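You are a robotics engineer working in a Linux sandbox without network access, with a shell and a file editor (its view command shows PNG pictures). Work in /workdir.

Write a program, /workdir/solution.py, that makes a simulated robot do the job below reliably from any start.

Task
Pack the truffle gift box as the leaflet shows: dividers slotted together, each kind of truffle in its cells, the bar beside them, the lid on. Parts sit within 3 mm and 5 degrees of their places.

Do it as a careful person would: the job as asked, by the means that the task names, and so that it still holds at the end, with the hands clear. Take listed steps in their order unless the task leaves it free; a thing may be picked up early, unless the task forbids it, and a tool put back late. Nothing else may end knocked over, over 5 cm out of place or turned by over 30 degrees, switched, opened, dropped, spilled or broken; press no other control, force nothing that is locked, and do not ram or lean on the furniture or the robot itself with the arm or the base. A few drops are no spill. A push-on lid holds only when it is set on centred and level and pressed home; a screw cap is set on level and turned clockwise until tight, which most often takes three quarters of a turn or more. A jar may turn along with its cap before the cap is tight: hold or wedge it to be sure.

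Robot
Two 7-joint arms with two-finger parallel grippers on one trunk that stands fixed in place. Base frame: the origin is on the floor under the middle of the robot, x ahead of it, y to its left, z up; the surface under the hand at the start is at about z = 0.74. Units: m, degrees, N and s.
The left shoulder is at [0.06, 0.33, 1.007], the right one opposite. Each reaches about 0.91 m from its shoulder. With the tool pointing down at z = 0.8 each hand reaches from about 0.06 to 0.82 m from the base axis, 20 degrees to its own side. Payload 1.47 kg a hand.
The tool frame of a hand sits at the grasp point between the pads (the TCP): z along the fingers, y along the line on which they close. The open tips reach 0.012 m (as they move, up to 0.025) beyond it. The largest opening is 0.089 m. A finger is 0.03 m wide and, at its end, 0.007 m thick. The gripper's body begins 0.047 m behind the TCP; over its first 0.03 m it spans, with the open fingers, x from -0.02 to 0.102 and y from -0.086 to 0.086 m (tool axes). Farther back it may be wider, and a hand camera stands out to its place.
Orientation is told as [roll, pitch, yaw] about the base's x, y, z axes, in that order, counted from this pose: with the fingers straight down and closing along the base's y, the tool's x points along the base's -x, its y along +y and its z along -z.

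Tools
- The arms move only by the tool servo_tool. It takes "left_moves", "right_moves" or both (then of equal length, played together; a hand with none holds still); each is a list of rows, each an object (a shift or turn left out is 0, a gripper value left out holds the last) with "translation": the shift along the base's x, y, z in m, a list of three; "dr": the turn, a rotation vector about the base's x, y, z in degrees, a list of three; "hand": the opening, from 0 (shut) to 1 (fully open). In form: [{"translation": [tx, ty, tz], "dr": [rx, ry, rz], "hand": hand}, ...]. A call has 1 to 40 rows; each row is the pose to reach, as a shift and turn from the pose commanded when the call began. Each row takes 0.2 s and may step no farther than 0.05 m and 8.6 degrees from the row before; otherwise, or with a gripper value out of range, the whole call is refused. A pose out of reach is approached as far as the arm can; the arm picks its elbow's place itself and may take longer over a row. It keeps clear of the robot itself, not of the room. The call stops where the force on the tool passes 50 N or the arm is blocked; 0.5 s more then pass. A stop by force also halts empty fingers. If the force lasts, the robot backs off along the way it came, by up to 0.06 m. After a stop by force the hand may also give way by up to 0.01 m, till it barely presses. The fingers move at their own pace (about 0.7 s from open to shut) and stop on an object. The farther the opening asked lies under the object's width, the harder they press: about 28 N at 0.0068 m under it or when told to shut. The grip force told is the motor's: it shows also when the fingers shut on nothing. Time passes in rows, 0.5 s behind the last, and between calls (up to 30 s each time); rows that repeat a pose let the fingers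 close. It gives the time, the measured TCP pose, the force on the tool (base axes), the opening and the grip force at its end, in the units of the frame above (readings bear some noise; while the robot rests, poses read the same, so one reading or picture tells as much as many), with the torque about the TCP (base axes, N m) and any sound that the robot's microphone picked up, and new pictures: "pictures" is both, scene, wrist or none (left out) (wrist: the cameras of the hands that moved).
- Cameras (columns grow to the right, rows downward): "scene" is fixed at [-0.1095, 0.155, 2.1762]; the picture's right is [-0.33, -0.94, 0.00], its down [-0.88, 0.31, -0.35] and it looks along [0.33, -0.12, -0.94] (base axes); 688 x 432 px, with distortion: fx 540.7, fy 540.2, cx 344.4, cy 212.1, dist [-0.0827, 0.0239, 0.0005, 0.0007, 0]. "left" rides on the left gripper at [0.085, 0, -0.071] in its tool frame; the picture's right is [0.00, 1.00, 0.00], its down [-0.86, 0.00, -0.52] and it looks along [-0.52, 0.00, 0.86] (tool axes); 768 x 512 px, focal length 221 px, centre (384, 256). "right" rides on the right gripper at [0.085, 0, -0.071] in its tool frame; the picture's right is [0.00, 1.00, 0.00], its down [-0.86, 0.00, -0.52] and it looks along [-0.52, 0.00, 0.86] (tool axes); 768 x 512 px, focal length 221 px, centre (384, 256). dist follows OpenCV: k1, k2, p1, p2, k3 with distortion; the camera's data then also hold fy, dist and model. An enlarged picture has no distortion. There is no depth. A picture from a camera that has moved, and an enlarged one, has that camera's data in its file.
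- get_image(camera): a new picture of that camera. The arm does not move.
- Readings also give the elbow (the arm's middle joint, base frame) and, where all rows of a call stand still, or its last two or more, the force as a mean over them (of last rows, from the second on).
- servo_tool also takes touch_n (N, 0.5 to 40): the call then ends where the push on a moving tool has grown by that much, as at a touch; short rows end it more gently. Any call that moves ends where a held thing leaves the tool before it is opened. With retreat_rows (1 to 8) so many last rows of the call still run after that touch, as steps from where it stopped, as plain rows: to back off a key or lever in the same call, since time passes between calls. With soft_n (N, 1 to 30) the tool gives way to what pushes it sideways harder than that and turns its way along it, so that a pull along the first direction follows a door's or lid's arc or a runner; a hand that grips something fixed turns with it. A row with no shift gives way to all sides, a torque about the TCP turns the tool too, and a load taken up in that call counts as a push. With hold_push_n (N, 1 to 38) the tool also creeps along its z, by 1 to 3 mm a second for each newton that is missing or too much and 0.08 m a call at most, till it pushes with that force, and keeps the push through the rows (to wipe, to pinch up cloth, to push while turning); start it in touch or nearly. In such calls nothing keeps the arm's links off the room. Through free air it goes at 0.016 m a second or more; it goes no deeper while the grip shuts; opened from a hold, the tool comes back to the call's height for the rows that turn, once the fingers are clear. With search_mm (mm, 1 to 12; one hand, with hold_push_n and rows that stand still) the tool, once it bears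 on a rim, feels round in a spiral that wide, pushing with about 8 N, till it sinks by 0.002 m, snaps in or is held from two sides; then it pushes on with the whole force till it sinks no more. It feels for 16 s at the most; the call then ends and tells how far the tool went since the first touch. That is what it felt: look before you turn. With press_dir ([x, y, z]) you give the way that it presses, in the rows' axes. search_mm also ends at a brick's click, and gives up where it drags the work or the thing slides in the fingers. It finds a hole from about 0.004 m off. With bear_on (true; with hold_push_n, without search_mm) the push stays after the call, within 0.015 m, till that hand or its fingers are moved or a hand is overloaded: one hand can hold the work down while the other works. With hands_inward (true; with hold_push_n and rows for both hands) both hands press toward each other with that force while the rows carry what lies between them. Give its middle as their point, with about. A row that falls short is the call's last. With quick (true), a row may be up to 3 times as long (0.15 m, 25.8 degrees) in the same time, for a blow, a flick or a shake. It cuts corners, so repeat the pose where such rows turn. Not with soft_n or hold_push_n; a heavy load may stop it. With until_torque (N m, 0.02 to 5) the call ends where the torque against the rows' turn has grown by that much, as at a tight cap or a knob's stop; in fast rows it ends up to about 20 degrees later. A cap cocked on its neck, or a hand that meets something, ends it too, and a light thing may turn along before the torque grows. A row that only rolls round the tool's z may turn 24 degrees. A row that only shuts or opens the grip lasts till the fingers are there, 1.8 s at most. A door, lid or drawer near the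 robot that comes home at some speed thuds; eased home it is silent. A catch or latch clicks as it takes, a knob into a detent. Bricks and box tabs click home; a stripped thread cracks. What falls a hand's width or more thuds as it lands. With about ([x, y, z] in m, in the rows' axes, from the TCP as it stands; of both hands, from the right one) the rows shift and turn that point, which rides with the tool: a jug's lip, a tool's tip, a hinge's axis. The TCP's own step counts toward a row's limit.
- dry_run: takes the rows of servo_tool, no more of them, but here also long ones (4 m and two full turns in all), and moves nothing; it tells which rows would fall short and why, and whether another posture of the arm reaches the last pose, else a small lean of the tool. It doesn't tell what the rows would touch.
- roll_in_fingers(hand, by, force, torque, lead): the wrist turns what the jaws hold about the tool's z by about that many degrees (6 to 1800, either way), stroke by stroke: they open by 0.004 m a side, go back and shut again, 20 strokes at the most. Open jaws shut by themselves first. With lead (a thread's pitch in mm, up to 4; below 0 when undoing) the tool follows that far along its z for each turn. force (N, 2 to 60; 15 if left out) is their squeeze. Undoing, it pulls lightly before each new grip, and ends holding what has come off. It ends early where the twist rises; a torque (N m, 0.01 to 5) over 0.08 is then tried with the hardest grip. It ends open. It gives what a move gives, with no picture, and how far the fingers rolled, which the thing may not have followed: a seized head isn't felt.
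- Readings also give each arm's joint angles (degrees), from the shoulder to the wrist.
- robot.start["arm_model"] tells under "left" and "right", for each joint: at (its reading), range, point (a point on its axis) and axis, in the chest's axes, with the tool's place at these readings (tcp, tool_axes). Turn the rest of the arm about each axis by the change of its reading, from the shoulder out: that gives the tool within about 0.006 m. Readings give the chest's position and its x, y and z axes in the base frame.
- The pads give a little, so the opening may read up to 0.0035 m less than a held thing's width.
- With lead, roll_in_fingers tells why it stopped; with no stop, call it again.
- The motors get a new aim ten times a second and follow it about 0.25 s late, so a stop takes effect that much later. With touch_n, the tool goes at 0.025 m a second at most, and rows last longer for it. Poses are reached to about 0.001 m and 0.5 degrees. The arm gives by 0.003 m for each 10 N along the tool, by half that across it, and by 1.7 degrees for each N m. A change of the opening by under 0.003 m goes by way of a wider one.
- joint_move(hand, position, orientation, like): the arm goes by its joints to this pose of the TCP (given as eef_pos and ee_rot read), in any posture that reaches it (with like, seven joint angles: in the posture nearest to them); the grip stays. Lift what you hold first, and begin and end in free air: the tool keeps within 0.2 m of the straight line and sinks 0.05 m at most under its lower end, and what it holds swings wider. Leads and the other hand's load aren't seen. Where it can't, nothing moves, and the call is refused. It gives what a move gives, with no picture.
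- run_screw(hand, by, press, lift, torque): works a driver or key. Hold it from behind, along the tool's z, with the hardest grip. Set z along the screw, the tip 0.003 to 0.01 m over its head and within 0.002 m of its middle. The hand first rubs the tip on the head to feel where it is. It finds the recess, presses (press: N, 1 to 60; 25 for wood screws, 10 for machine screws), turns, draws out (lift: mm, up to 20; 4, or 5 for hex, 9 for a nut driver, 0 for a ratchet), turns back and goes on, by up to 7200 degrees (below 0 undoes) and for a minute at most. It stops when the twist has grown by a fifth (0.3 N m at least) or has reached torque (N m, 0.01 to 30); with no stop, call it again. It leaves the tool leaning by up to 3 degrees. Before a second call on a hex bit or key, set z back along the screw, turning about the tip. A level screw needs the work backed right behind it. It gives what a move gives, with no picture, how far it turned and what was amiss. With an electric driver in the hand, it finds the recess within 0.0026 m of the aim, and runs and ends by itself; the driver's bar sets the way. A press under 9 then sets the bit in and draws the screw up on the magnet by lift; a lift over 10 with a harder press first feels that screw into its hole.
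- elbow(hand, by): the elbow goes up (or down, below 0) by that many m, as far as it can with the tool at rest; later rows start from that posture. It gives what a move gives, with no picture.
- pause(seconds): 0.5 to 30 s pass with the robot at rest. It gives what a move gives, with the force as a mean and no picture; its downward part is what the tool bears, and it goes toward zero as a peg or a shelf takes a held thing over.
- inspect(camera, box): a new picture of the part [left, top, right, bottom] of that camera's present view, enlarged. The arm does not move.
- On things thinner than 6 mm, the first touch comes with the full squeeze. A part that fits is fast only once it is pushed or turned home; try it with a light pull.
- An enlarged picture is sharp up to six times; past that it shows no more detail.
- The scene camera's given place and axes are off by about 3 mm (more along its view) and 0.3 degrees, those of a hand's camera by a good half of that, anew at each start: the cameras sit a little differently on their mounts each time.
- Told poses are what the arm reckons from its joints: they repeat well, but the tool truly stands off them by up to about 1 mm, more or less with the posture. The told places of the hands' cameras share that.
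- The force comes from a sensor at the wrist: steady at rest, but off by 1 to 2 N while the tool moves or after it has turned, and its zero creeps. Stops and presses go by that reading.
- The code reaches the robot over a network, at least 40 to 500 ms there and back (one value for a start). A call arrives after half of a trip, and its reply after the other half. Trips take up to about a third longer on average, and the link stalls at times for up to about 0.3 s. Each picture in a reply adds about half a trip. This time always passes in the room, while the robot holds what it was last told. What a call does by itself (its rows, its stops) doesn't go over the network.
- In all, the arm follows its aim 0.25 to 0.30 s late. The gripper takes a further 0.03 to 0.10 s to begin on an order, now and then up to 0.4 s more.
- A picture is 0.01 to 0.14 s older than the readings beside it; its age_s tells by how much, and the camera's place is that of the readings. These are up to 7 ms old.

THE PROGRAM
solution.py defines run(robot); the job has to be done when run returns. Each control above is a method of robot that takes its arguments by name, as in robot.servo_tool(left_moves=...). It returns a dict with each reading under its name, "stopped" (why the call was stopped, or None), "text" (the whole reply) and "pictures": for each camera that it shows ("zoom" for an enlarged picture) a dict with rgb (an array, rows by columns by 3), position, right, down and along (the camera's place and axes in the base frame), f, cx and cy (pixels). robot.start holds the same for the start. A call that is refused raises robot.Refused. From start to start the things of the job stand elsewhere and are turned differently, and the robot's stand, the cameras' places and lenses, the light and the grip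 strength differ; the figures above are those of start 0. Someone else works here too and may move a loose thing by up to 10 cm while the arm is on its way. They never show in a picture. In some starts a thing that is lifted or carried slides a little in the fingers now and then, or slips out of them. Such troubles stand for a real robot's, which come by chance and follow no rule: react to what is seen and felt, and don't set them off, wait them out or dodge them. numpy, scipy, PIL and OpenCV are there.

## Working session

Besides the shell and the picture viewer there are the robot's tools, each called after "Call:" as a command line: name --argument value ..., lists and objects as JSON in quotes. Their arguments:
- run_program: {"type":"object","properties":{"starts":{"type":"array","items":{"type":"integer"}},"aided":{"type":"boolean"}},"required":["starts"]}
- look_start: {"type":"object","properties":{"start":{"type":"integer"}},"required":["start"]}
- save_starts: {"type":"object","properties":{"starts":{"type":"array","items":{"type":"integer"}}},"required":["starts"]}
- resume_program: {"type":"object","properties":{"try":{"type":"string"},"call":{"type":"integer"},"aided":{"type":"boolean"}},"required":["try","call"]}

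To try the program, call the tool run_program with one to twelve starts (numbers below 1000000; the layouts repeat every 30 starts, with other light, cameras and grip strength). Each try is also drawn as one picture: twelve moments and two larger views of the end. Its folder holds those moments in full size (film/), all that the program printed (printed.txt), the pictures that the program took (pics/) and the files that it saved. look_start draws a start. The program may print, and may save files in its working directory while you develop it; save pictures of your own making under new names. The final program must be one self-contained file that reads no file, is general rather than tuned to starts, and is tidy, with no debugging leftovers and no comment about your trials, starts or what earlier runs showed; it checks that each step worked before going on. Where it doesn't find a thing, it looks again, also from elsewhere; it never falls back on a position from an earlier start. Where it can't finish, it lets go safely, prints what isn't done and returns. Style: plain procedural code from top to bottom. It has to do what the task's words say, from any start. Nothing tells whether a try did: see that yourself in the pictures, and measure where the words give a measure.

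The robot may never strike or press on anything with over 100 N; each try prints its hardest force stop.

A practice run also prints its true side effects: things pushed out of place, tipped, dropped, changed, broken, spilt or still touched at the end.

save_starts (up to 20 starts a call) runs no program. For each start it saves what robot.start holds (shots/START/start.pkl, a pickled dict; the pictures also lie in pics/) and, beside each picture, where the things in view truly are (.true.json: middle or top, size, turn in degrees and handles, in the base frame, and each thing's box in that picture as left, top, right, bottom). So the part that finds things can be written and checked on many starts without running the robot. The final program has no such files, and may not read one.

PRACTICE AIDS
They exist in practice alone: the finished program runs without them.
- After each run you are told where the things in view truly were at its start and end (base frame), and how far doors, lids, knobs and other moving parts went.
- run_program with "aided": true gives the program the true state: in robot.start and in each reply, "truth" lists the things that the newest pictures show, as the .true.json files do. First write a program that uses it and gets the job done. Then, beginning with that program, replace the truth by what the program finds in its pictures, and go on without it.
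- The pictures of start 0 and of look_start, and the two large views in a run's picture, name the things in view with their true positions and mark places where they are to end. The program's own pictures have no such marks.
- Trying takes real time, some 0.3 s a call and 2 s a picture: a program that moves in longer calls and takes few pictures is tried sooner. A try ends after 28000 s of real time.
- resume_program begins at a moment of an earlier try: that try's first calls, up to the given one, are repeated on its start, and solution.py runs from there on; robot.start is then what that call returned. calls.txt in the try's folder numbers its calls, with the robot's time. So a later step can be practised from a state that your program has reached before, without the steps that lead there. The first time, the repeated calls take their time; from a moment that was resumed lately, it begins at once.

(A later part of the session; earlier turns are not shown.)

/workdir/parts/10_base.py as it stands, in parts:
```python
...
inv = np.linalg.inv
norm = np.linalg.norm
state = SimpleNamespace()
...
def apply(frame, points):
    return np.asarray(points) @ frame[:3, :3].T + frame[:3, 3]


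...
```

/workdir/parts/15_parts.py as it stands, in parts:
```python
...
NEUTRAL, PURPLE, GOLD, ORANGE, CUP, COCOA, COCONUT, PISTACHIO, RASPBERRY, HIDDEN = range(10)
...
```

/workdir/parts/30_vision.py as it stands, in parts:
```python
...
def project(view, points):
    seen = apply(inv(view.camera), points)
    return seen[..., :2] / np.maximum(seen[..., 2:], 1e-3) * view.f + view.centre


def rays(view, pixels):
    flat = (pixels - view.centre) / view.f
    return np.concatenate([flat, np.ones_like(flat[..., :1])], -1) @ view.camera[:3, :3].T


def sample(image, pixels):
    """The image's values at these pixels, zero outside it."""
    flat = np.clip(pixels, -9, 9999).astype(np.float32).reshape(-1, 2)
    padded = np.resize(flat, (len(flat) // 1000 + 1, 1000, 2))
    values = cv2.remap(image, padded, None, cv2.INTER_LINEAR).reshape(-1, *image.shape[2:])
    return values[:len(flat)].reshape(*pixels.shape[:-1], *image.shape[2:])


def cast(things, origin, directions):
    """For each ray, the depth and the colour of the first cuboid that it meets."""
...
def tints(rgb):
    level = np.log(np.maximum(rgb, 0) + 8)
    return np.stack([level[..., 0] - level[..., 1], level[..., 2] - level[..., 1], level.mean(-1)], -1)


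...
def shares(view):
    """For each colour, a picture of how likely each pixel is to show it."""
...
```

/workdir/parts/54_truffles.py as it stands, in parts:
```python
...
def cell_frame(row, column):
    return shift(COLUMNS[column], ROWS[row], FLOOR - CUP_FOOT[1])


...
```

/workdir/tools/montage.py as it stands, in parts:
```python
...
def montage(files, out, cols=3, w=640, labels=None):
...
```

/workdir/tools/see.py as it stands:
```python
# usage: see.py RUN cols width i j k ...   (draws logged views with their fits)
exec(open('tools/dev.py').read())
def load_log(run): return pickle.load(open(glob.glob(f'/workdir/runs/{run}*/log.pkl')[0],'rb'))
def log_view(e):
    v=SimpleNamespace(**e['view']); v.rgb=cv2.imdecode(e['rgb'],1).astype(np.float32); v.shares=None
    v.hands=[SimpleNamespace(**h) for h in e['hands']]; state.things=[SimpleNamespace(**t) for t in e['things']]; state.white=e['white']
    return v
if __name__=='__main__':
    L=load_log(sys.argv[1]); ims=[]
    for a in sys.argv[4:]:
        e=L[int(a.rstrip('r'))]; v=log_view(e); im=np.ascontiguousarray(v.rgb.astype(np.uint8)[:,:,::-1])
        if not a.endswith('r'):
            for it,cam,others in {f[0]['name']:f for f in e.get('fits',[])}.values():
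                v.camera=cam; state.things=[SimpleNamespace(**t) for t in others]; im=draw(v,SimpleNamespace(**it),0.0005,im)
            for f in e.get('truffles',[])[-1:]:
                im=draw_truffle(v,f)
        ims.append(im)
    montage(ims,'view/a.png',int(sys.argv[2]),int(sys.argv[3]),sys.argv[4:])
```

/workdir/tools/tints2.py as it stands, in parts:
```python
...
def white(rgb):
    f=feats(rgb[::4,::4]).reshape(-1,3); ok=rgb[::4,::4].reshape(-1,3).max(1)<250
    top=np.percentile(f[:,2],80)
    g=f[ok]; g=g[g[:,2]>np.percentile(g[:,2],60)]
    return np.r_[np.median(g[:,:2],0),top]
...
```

```bash
cd /workdir && python3 tools/see.py 021_start2 2 760 29r 30r; for s in 3 5 9; do grep -A7 "DROPPED truffle" runs/021_start$s/notes.txt | grep "DROPPED\|truffle \[[0-9]*, [0-9]*\]" | cut -c1-130;  grep -B9 "DROPPED truffle" runs/021_start$s/notes.txt | grep "truffle \[[0-9]*, [0-9]*, " | cut -c1-130; done
```

```text
 279  405.0 !! DROPPED truffle (374.9 5.9 830.7 | -0.3 0.1 65.1)
 294  420.5   truffle [73, 74] coconut 0.44 [ 469.4 -202.7  762.9] [-1.6  0.3  2.9] tilt 5
 582  786.6 !! DROPPED truffle (439.1 12.0 832.0 | -0.0 -0.1 -40.5)
 597  803.8   truffle [145, 146] raspberry 0.73 [ 341.6 -330.7  762. ] [-0.   0.   0.3] tilt 7
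 272  392.9   truffle [69, 67, 68] coconut 0.37 [ 404.9 -202.1  763.3] [-0.  -0.2 -0.1] tilt 3
 575  774.5   truffle [141, 139, 140] raspberry 0.72 [ 405.6 -330.7  762. ] [ 0.   0.1 -0. ] tilt 9
 366  605.5 !! DROPPED truffle (469.6 -80.5 831.6 | 0.4 0.2 2.0)
 387  638.8   truffle [88, 89] coconut 0.70 [491.1 -94.3 756. ] [-0.9  0.7 -4. ] tilt 120
 359  593.2   truffle [84, 82, 83] coconut 0.46 [ 496.3 -273.   763.8] [-0.  -0.2 -0.3] tilt 6
 267  383.2 !! DROPPED truffle (472.9 19.5 771.4 | -0.0 -0.1 0.0)
 282  399.9   truffle [72, 73] cocoa 0.66 [473.1  20.3 761.9] [ 0.  -0.4  0.1] tilt 2
 290  411.0 !! DROPPED truffle (472.6 20.5 768.7 | 0.0 0.0 -0.0)
 305  424.4   truffle [78, 79] cocoa 0.66 [473.   20.3 762.2] [0.  0.  0.1] tilt 1
 395  533.3 !! DROPPED truffle (457.9 -119.9 832.8 | -0.1 0.2 14.5)
 410  547.6   truffle [102, 103] coconut 0.36 [ 452.2 -206.2  763. ] [-0.8 -0.2  3. ] tilt 9
 473  626.1 !! DROPPED truffle (544.6 -174.8 830.9 | 0.1 0.3 19.7)
 491  656.2   truffle [120, 121] pistachio 0.75 [ 431.2 -304.1  762.1] [-0.8  0.9  2.1] tilt 6
 501  670.3 !! DROPPED truffle (484.9 -122.3 830.6 | 0.1 0.3 6.5)
 519  700.9   truffle [126, 127] pistachio 0.75 [ 576.6 -311.5  762.3] [ 0.6 -0.5  2.3] tilt 7
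 529  714.8 !! DROPPED truffle (549.0 -193.8 831.7 | 0.1 -0.0 -1.3)
 547  746.0   truffle [132, 133] pistachio 0.75 [ 460.6 -210.9  762.2] [1.6 1.1 2.2] tilt 7
 635  871.4 !! DROPPED truffle (462.9 -431.7 780.4 | 0.0 0.0 -0.0)
 652  892.3   truffle [156, 157] raspberry 0.73 [ 374.2 -412.1  756.1] [-6.8 -5.1 -3.9] tilt 10
 262  374.9   truffle [68, 66, 67] cocoa 0.60 [472.9  19.9 762.4] [0.4 0.2 0.3] tilt 17
 285  402.8   truffle [74, 72, 73] cocoa 0.65 [473.2  20.3 761.8] [ 0.1  0.  -0. ] tilt 4
 388  522.3   truffle [98, 96, 97] coconut 0.39 [ 451.9 -242.2  762.2] [ 0.  -0.  -0.2] tilt 7
 466  615.0   truffle [116, 114, 115] pistachio 0.72 [ 576.1 -312.5  762.2] [ 0.1 -0.   0.1] tilt 11
 494  659.0   truffle [122, 120, 121] pistachio 0.72 [ 431.2 -304.2  762.2] [-0.  -0.1  0.1] tilt 2
 522  703.8   truffle [128, 126, 127] pistachio 0.72 [ 576.7 -311.5  762.2] [ 0.1 -0.  -0.1] tilt 2
 630  860.3   truffle [152, 150, 151] raspberry 0.76 [ 463.1 -431.6  755.4] [-0.  0. -0.] tilt 5
```

View /workdir/view/a.png

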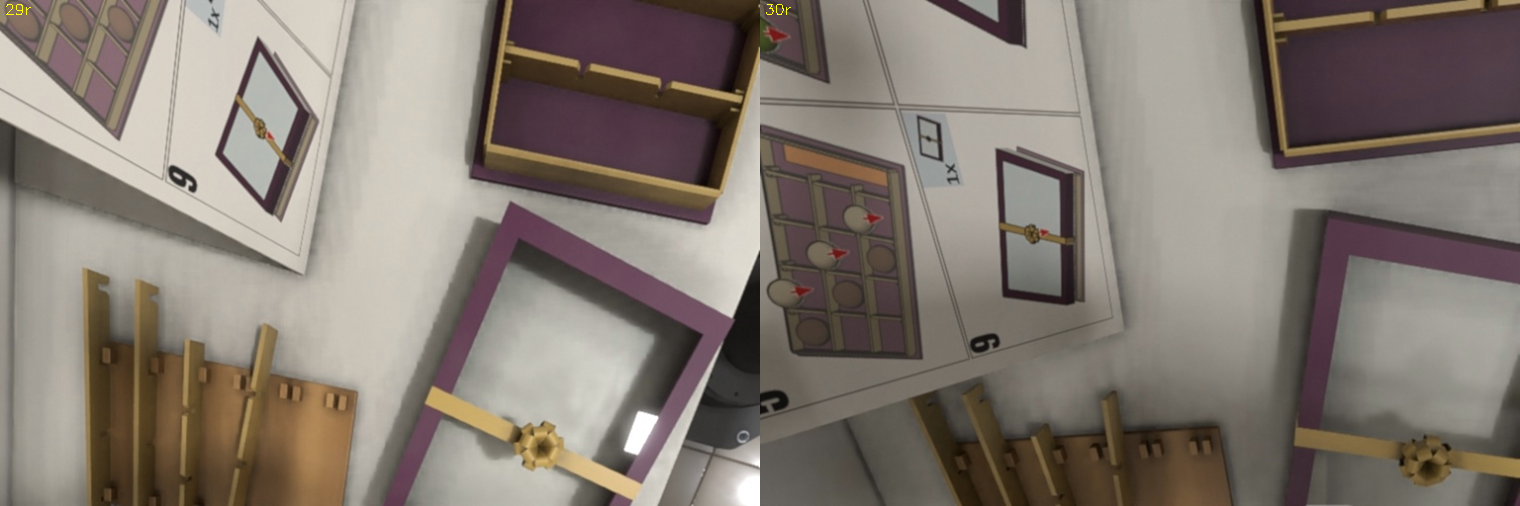

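```bash
cd /workdir && cat > tools/t_wood.py <<'E'
exec(open('tools/see.py').read().split("if __name__")[0])
for run in ['021_start%d'%s for s in (1,2,3,4,5,6,9,10)]+['019_start0']:
    L=load_log(run); W=[];G=[]
    for e in L[:45]:
        for it,cam,others in e.get('fits',[])[-1:]:
            if it['name']!='rack': continue
            v=log_view(e); v.camera=cam; r=SimpleNamespace(**it)
            r.blocks=[r.blocks[0][:6]+[ORANGE]]+r.blocks[1:]
            px=np.dstack(np.meshgrid(np.arange(2,768,4),np.arange(2,512,4))).astype(float)
            _,c=cast([r]+v.hands,cam[:3,3],rays(v,px.reshape(-1,2))); c=c.reshape(px.shape[:2])
            t=sample(tints(cv2.GaussianBlur(v.rgb,(0,0),0.8))-state.white[v.hand],px)
            for col,A in ((ORANGE,W),(GOLD,G)):
                m=cv2.erode((c==col).astype(np.uint8),np.ones((3,3)))>0; A.append(t[m])
    W=np.vstack(W);G=np.vstack(G)
    f=lambda A:' '.join(str(np.round(np.percentile(A[:,k],[5,50,95]),2)) for k in range(3))
    print(run,'wood',f(W),'| gold',f(G))
L=load_log('021_start4'); e=L[47]; it,cam,_=e['fits'][-1]; v=log_view(e); v.camera=cam
X,Y=np.meshgrid(np.arange(-0.1,0.1,0.0002),np.arange(-0.075,0.075,0.0002))
ims=[]
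for h in (0.005,0.012):
    im=np.ascontiguousarray(sample(v.rgb,project(v,apply(it['frame'],np.dstack([Y,X,0*X+h])))).astype(np.uint8)[:,:,::-1])
    for i in range(6):
        for s in (-1,1):
            for t in (-1,1):
                a=np.array([((i-2.5)*33+t*2+100)*5,(s*50+75)*5]);b=np.array([((i-2.5)*33+t*6+100)*5,(s*58+75)*5])
                cv2.rectangle(im,tuple(a.astype(int)),tuple(b.astype(int)),(0,255,0),1)
    ims.append(im)
montage(ims,'view/a.png',2,780,['5','12'])
E
python3 tools/t_wood.py
```

```text
021_start1 wood [0.21 0.23 0.27] [-0.42 -0.34 -0.28] [-1.34 -0.79 -0.29] | gold [0.13 0.18 0.25] [-0.59 -0.43 -0.32] [-1.56 -0.99 -0.52]
021_start2 wood [0.16 0.22 0.26] [-0.39 -0.3  -0.16] [-1.12 -0.61 -0.22] | gold [0.12 0.18 0.26] [-0.6  -0.42 -0.3 ] [-1.51 -0.87 -0.42]
021_start3 wood [0.2  0.23 0.27] [-0.43 -0.34 -0.25] [-1.31 -0.75 -0.36] | gold [0.13 0.17 0.25] [-0.58 -0.42 -0.31] [-1.53 -1.01 -0.51]
021_start4 wood [0.2  0.23 0.27] [-0.41 -0.34 -0.27] [-1.37 -0.68 -0.3 ] | gold [0.13 0.18 0.27] [-0.62 -0.43 -0.31] [-1.64 -1.08 -0.58]
021_start5 wood [0.21 0.23 0.27] [-0.43 -0.34 -0.29] [-1.41 -0.78 -0.4 ] | gold [0.13 0.19 0.28] [-0.66 -0.43 -0.3 ] [-1.83 -1.22 -0.64]
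021_start6 wood [0.17 0.22 0.27] [-0.41 -0.3  -0.19] [-1.41 -0.5  -0.15] | gold [0.13 0.18 0.26] [-0.6  -0.43 -0.3 ] [-1.61 -1.1  -0.59]
021_start9 wood [0.17 0.22 0.27] [-0.41 -0.31 -0.2 ] [-1.41 -0.57 -0.17] | gold [0.12 0.18 0.26] [-0.59 -0.42 -0.29] [-1.59 -1.13 -0.57]
021_start10 wood [0.21 0.23 0.27] [-0.42 -0.34 -0.28] [-1.34 -0.79 -0.29] | gold [0.13 0.18 0.25] [-0.59 -0.43 -0.32] [-1.56 -0.99 -0.52]
019_start0 wood [0.19 0.23 0.28] [-0.43 -0.34 -0.24] [-1.45 -0.84 -0.48] | gold [0.12 0.18 0.28] [-0.66 -0.42 -0.26] [-1.77 -1.15 -0.53]
```

View /workdir/view/a.png

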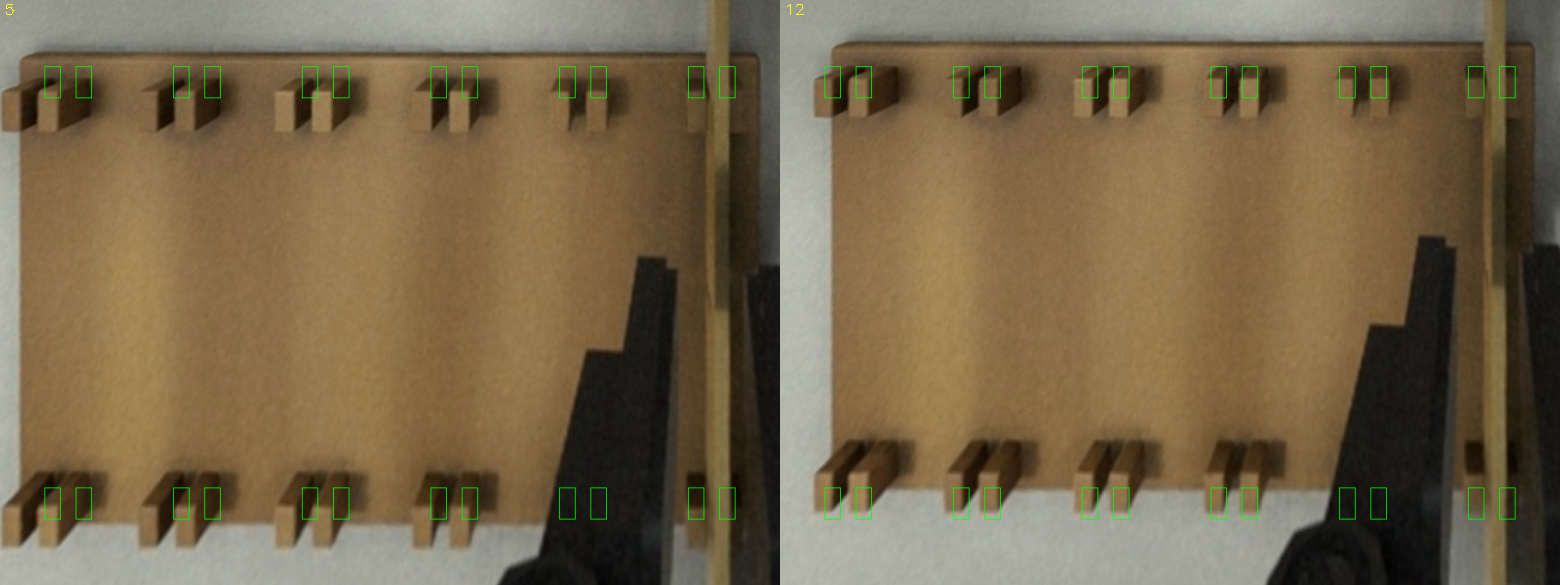

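```bash
cd /workdir && cat > tools/t_hue.py <<'E'
exec(open('tools/see.py').read().split("if __name__")[0])
ims=[]
for run,idx in (('021_start2',29),('021_start2',30),('021_start4',39),('021_start6',None),('021_start9',None),('021_start5',None)):
    L=load_log(run)
    if idx is None: idx=[i for i,e in enumerate(L) if any(f[0]['name']=='rack' for f in e.get('fits',[]))][1]
    v=log_view(L[idx]); t=tints(cv2.GaussianBlur(v.rgb,(0,0),1.2))-state.white[v.hand]
    hue=np.degrees(np.arctan2(t[...,0],-t[...,1]))
    im=cv2.applyColorMap(np.clip((hue-10)/35*255,0,255).astype(np.uint8),cv2.COLORMAP_JET)
    im=(im*shares(v)[GOLD][...,None]).astype(np.uint8)
    ims.append(im)
montage(ims,'view/a.png',3,520,[str(i) for i in range(6)])
E
python3 tools/t_hue.py
```

```text
(no output)
```

View /workdir/view/a.png

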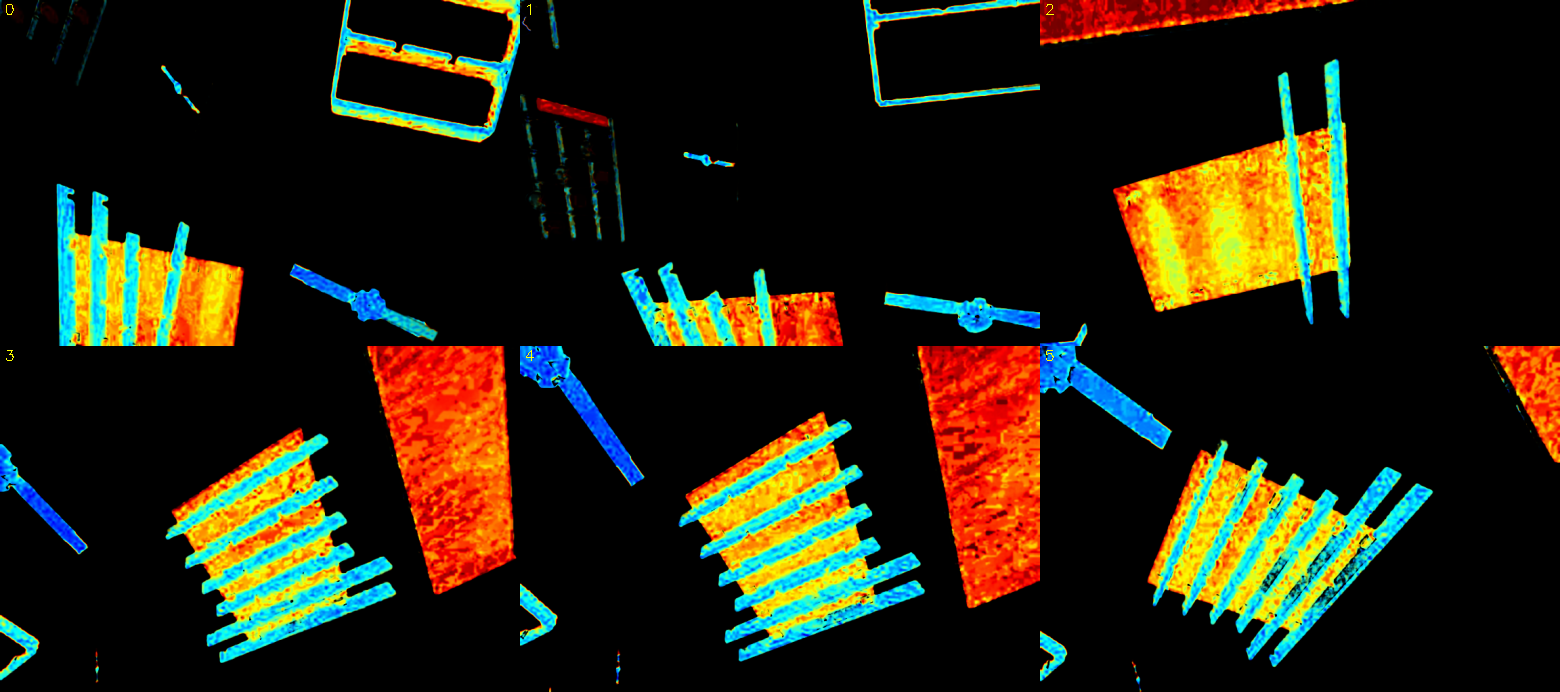

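```bash
cd /workdir && awk '$1>=455 && $1<=518' runs/021_start10/notes.txt | grep -v "fit box" | cut -c1-150; cat > tools/t_incell.py <<'E'
exec(open('tools/see.py').read().split("if __name__")[0])
for run in sys.argv[1:]:
    L=load_log(run); out=[]
    for e in L:
        if e.get('truffles') and e.get('fits') and e['truth']:
            B=e['fits'][-1][0]['frame']; f=e['truffles'][-1]; loc=apply(inv(B),f[:3,3])
            cells=[cell_frame(r,c)[:3,3] for r in range(3) for c in range(4)]
            c=min(cells,key=lambda c:norm(c-loc))
            T=e['truth'] if isinstance(e['truth'],list) else e['truth']['things']
            tb=[t for t in T if 'box' in t['name'] and 'lid' not in t['name']]
            tt=[t for t in T if 'truffle' in t['name'] and norm(np.array(t['centre'][:2])-f[:2,3])<0.01]
            if norm(c-loc)<0.01 and tb and tt:
                if not out: print(run,tb[0])
                tl=(np.array(tt[0]['centre'])-np.array(tb[0]['centre']))[:2]@B[:2,:2]
                out.append(np.r_[(loc-c)[:2],tl-c[:2]]*1000)
    out=np.array(out); print(len(out),'measured',out[:,:2].mean(0),out[:,:2].std(0),'true',out[:,2:].mean(0),out[:,2:].std(0),'diff',(out[:,:2]-out[:,2:]).std(0),'max true',norm(out[:,2:],axis=1).max())
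E
python3 tools/t_incell.py 021_start3 021_start5 021_start6 021_start9 021_start10 019_start0 | cut -c1-250
```

```text
 458  723.2   truffle [109, 110] pistachio 0.70 [ 462.  -273.7  762.4] [-10.7   2.1  -4.4] tilt 7
 460  726.6     approach -> (0.0 0.0 25.9 | 46.6 173.9 0.0)
 461  726.6   truffle [111] pistachio 0.71 [ 462.3 -273.7  762.4] [ 0.3  0.  -0. ] tilt 13
 461  726.6   truffle [111, 109, 110] pistachio 0.72 [ 462.  -273.7  762.4] [ 0.1 -0.  -0. ] tilt 8
 463  731.9     lower -> 0.0002 F [0.4 0.2 0.3] w 0.0403 0.2
 464  733.4     set_fingers -> 0.0311 F [0.3 0.1 0.1] w 0.0311 7.8
 465  735.2     set_fingers -> 0.0311 F [0.3 0.2 0.1] w 0.0311 16.4
 466  737.0 > set_in_cell right truffle (2,0)
 471  746.2     lower -> -0.0002 F [0.2 0.1 0. ] w 0.0311 16.8
 472  747.6     set_fingers -> 0.0360 F [0.  0.  0.2] w 0.036 0.0
 476  751.8   truffle [113] pistachio 0.74 [386.2 119.1 762.1] [ 0.4 -0.7  0. ] tilt 1
 476  751.8   truffle [113] pistachio 0.74 [386.2 119.1 762.2] [-0. -0.  0.] tilt 0
 476  751.8     look_into -> (truffle,0.0009)
 476  751.8 > fill_cell right (0,3) j [25, 23, 22, 105, -11, 54, -140]
 479  756.0   truffle [114] pistachio 0.36 [385.6 -34.8 762.3] [-46.3  15.9   0. ] tilt 6
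 479  756.0     look_into -> (None,None)
 485  763.6   truffle [115, 116] raspberry 0.75 [ 293.5 -338.1  758.8] [-0.1  0.2 -0. ] tilt 14
 487  767.1     approach -> (0.0 0.0 25.9 | 46.6 173.9 0.0)
 488  767.1   truffle [117] raspberry 0.71 [ 293.9 -337.9  758.7] [ 0.4  0.1 -0. ] tilt 14
 488  767.1   truffle [117, 115, 116] raspberry 0.73 [ 293.6 -338.   758.9] [0.1 0.  0.2] tilt 14
 490  772.4     lower -> 0.0002 F [-0.2  0.1  0.1] w 0.04 0.1
 491  773.8     set_fingers -> 0.0311 F [-0.1  0.   0.2] w 0.0311 6.9
 492  775.7     set_fingers -> 0.0311 F [-0.2  0.1  0.1] w 0.0311 16.7
 493  777.5 > set_in_cell right truffle (0,3)
 498  786.3     lower -> -0.0000 F [ 0.  -0.2 -0.3] w 0.0308 16.9
 499  787.7     set_fingers -> 0.0360 F [-0.1 -0.2  0. ] w 0.036 0.1
 503  791.6   truffle [119] raspberry 0.66 [437.5 -49.4 762.1] [ 5.7  1.4 -0. ] tilt 7
 503  791.6   truffle [119] raspberry 0.68 [437.5 -49.3 762. ] [-0.   0.1 -0.1] tilt 0
 503  791.6     look_into -> (truffle,0.0059)
 509  798.7   truffle [120, 121] raspberry 0.67 [437.5 -49.5 762.4] [-0.  -0.1  0.3] tilt 11
 511  802.2     approach -> (0.0 0.0 29.9 | 46.6 173.9 0.0)
 512  802.2   truffle [122] raspberry 0.69 [437.4 -49.4 762.3] [-0.1  0.  -0. ] tilt 5
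 512  802.2   truffle [122, 120, 121] raspberry 0.67 [437.5 -49.5 762.3] [ 0.  -0.1 -0.1] tilt 6
 514  807.4     lower -> -0.0002 F [-0.1 -0.2  0.3] w 0.04 0.1
 515  808.8     set_fingers -> 0.0281 F [ 0.1 -0.2  0.1] w 0.0281 0.2
 516  810.0     set_fingers -> 0.0265 F [ 0.1 -0.4  1.6] w 0.0265 5.3
 517  810.0 !!   STOP stopped in row 3 (right hand): the held thing left the tool;
 517  811.4 !! DROPPED truffle (437.3 -49.7 771.5 | -0.0 0.0 0.0)
 517  811.4 !! > seek_missing right truffle
021_start3 {'name': 'gift box', 'centre': [0.402, 0.094, 0.753], 'size': [0.246, 0.162, 0.027], 'yaw': 3.0, 'tilt': 0, 'foot_top_z': [0.74, 0.767]}
22 measured [-0.2338 -0.2919] [1.5761 0.5639] true [ 0.227  -0.0684] [0.7072 0.6457] diff [1.661  0.5961] max true 1.6197126198839777
021_start5 {'name': 'gift box', 'centre': [0.391, 0.027, 0.753], 'size': [0.246, 0.162, 0.027], 'yaw': 78.0, 'tilt': 0, 'foot_top_z': [0.74, 0.767]}
19 measured [ 0.4274 -0.2663] [1.0167 1.3225] true [-0.0425 -0.3444] [0.5143 0.7186] diff [0.8586 1.429 ] max true 1.8979582085821196
021_start6 {'name': 'gift box', 'centre': [0.484, -0.007, 0.753], 'size': [0.246, 0.162, 0.027], 'yaw': -91.0, 'tilt': 0, 'foot_top_z': [0.74, 0.767]}
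24 measured [ 0.19   -0.1898] [1.2086 0.7985] true [ 0.1056 -0.2153] [1.3192 0.9334] diff [0.6497 0.4647] max true 4.936938369377293
021_start9 {'name': 'gift box', 'centre': [0.518, 0.024, 0.753], 'size': [0.246, 0.162, 0.027], 'yaw': -95.0, 'tilt': 0, 'foot_top_z': [0.74, 0.767]}
27 measured [0.9703 0.9069] [1.7113 2.5661] true [0.8989 0.2509] [0.9444 1.5918] diff [1.6651 2.1536] max true 4.697670134026506
021_start10 {'name': 'gift box', 'centre': [0.403, 0.018, 0.753], 'size': [0.246, 0.162, 0.027], 'yaw': -109.0, 'tilt': 0, 'foot_top_z': [0.74, 0.767]}
13 measured [0.6014 0.2895] [1.1888 1.4243] true [ 0.1777 -0.0209] [0.6188 0.31  ] diff [0.8635 1.4289] max true 1.2316306467588722
019_start0 {'name': 'gift box', 'centre': [0.431, 0.037, 0.753], 'size': [0.246, 0.162, 0.027], 'yaw': -91.0, 'tilt': 0, 'foot_top_z': [0.74, 0.767]}
29 measured [ 1.3226 -0.9191] [0.6066 0.6622] true [ 1.284  -0.7375] [0.776  0.6534] diff [0.549  0.3758] max true 3.1365279084175746
```

```bash
cd /workdir && cat >> tools/t_incell.py <<'E'
E
sed -i 's#                out.append(np.r_#                if norm((loc-c)[:2]-tl+c[:2])>0.0015 or norm(tl-c[:2])>0.0024: print("   view",e["view"]["index"],tt[0]["name"],tt[0]["tilt"],"meas",(loc-c)[:2]*1000,"true",(tl-c[:2])*1000,len(e["truffles"]))\n                out.append(np.r_#; s#if not out: print(run,tb\[0\])#if not out: print(run)#' tools/t_incell.py; python3 tools/t_incell.py 021_start3 021_start5 021_start6 021_start9 021_start10 019_start0 | cut -c1-130
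```

```text
021_start3
   view 72 cocoa truffle 0 meas [ 0.1854 -0.6438] true [-0.5368  0.8196] 1
   view 126 coconut truffle 0 meas [-2.919   1.0315] true [ 0.9902 -0.395 ] 1
   view 144 pistachio truffle 0 meas [-1.4632 -0.3218] true [ 0.3703 -0.3003] 1
   view 156 cocoa truffle 0 meas [-6.1299 -0.158 ] true [0.4817 0.5436] 1
22 measured [-0.2338 -0.2919] [1.5761 0.5639] true [ 0.227  -0.0684] [0.7072 0.6457] diff [1.661  0.5961] max true 1.6197126198839
021_start5
   view 53 cocoa truffle 0 meas [0.8927 0.2129] true [-0.1064 -1.0775] 2
   view 74 coconut truffle 0 meas [ 1.7874 -0.1916] true [ 1.0759 -1.5636] 2
   view 80 coconut truffle 0 meas [ 0.4359 -0.3373] true [-0.5002 -1.6591] 2
   view 129 cocoa truffle 0 meas [-3.1138 -5.7549] true [-0.4366 -0.3249] 1
   view 146 coconut truffle 0 meas [1.0352 0.4174] true [-0.4969  0.6636] 2
19 measured [ 0.4274 -0.2663] [1.0167 1.3225] true [-0.0425 -0.3444] [0.5143 0.7186] diff [0.8586 1.429 ] max true 1.8979582085821
021_start6
   view 53 cocoa truffle 0 meas [-1.573  -0.9544] true [-2.483   0.0909] 2
   view 58 cocoa truffle 0 meas [-1.4931 -1.8036] true [-1.4923 -1.9557] 2
   view 94 coconut truffle 0 meas [2.136  0.6497] true [2.4184 0.5408] 2
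   view 105 coconut truffle 0 meas [ 3.6373 -2.395 ] true [ 4.0448 -2.8308] 2
   view 123 coconut truffle 0 meas [-1.0758  1.3356] true [0.5558 0.6426] 1
   view 144 pistachio truffle 0 meas [ 1.4767 -0.3887] true [-0.3774 -0.1748] 1
24 measured [ 0.19   -0.1898] [1.2086 0.7985] true [ 0.1056 -0.2153] [1.3192 0.9334] diff [0.6497 0.4647] max true 4.9369383693772
021_start9
   view 65 cocoa truffle 0 meas [0.9204 4.3836] true [1.1291 4.56  ] 2
   view 71 cocoa truffle 0 meas [0.2152 4.7023] true [0.1388 4.4687] 2
   view 77 cocoa truffle 0 meas [0.3206 4.6614] true [0.1465 4.47  ] 2
   view 83 cocoa truffle 0 meas [4.9561 6.5355] true [ 0.8995 -0.8637] 1
   view 95 cocoa truffle 0 meas [7.5153 0.6173] true [ 0.5763 -0.5135] 1
   view 106 coconut truffle 0 meas [1.7285 0.4092] true [2.7528 0.2145] 2
   view 113 coconut truffle 0 meas [1.775  0.5635] true [2.9016 0.3935] 1
   view 119 coconut truffle 0 meas [1.7299 0.3913] true [2.7344 0.1916] 1
   view 125 coconut truffle 0 meas [2.1956 1.556 ] true [2.7377 0.1956] 1
   view 149 pistachio truffle 0 meas [0.624  8.9535] true [0.1997 0.2117] 1
27 measured [0.9703 0.9069] [1.7113 2.5661] true [0.8989 0.2509] [0.9444 1.5918] diff [1.6651 2.1536] max true 4.697670134026506
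021_start10
   view 68 cocoa truffle 0 meas [2.1868 5.0707] true [ 0.8905 -0.0945] 1
   view 74 cocoa truffle 0 meas [ 3.8031 -0.1906] true [ 0.8907 -0.1578] 1
13 measured [0.6014 0.2895] [1.1888 1.4243] true [ 0.1777 -0.0209] [0.6188 0.31  ] diff [0.8635 1.4289] max true 1.231630646758872
019_start0
   view 69 cocoa truffle 0 meas [ 2.3024 -1.3393] true [ 3.0553 -0.6812] 2
   view 74 cocoa truffle 0 meas [ 2.2461 -1.0516] true [ 3.0659 -0.6619] 2
   view 102 coconut truffle 0 meas [ 0.5769 -0.5886] true [ 2.1683 -0.6738] 2
   view 120 pistachio truffle 0 meas [ 2.0346 -1.4792] true [ 2.246  -0.8492] 2
   view 125 pistachio truffle 0 meas [ 2.3038 -1.7138] true [ 2.2433 -1.8455] 2
   view 130 pistachio truffle 0 meas [ 1.8225 -1.9957] true [ 2.2412 -1.8451] 2
29 measured [ 1.3226 -0.9191] [0.6066 0.6622] true [ 1.284  -0.7375] [0.776  0.6534] diff [0.549  0.3758] max true 3.1365279084175
```

```bash
cd /workdir && cat > tools/t_coco.py <<'E'
exec(open('tools/see.py').read().split("if __name__")[0])
ims=[]
for run,i in (('021_start9',106),('019_start0',102),('021_start5',146),('021_start6',53)):
    L=load_log(run); e=L[i]; v=log_view(e); f=e['truffles'][-1]; v.camera=e['fits'][-1][1]
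    c=project(v,f[:3,3]).astype(int); r=int(0.026*v.f/norm(f[:3,3]-v.camera[:3,3]))
    crop=lambda im: cv2.resize(np.ascontiguousarray(im[c[1]-r:c[1]+r,c[0]-r:c[0]+r]),(380,380))
    im=np.ascontiguousarray(v.rgb.astype(np.uint8)[:,:,::-1]); cv2.circle(im,tuple(c),int(0.016*v.f/norm(f[:3,3]-v.camera[:3,3])),(0,255,0),1)
    S=shares(v); ims.append(crop(im)); ims.append(crop((np.dstack([S[CUP],S[COCOA:].sum(0),S[NEUTRAL]])*255).astype(np.uint8)))
montage(ims,'view/a.png',4,380,['']*8)
E
python3 tools/t_coco.py
```

```text
(no output)
```

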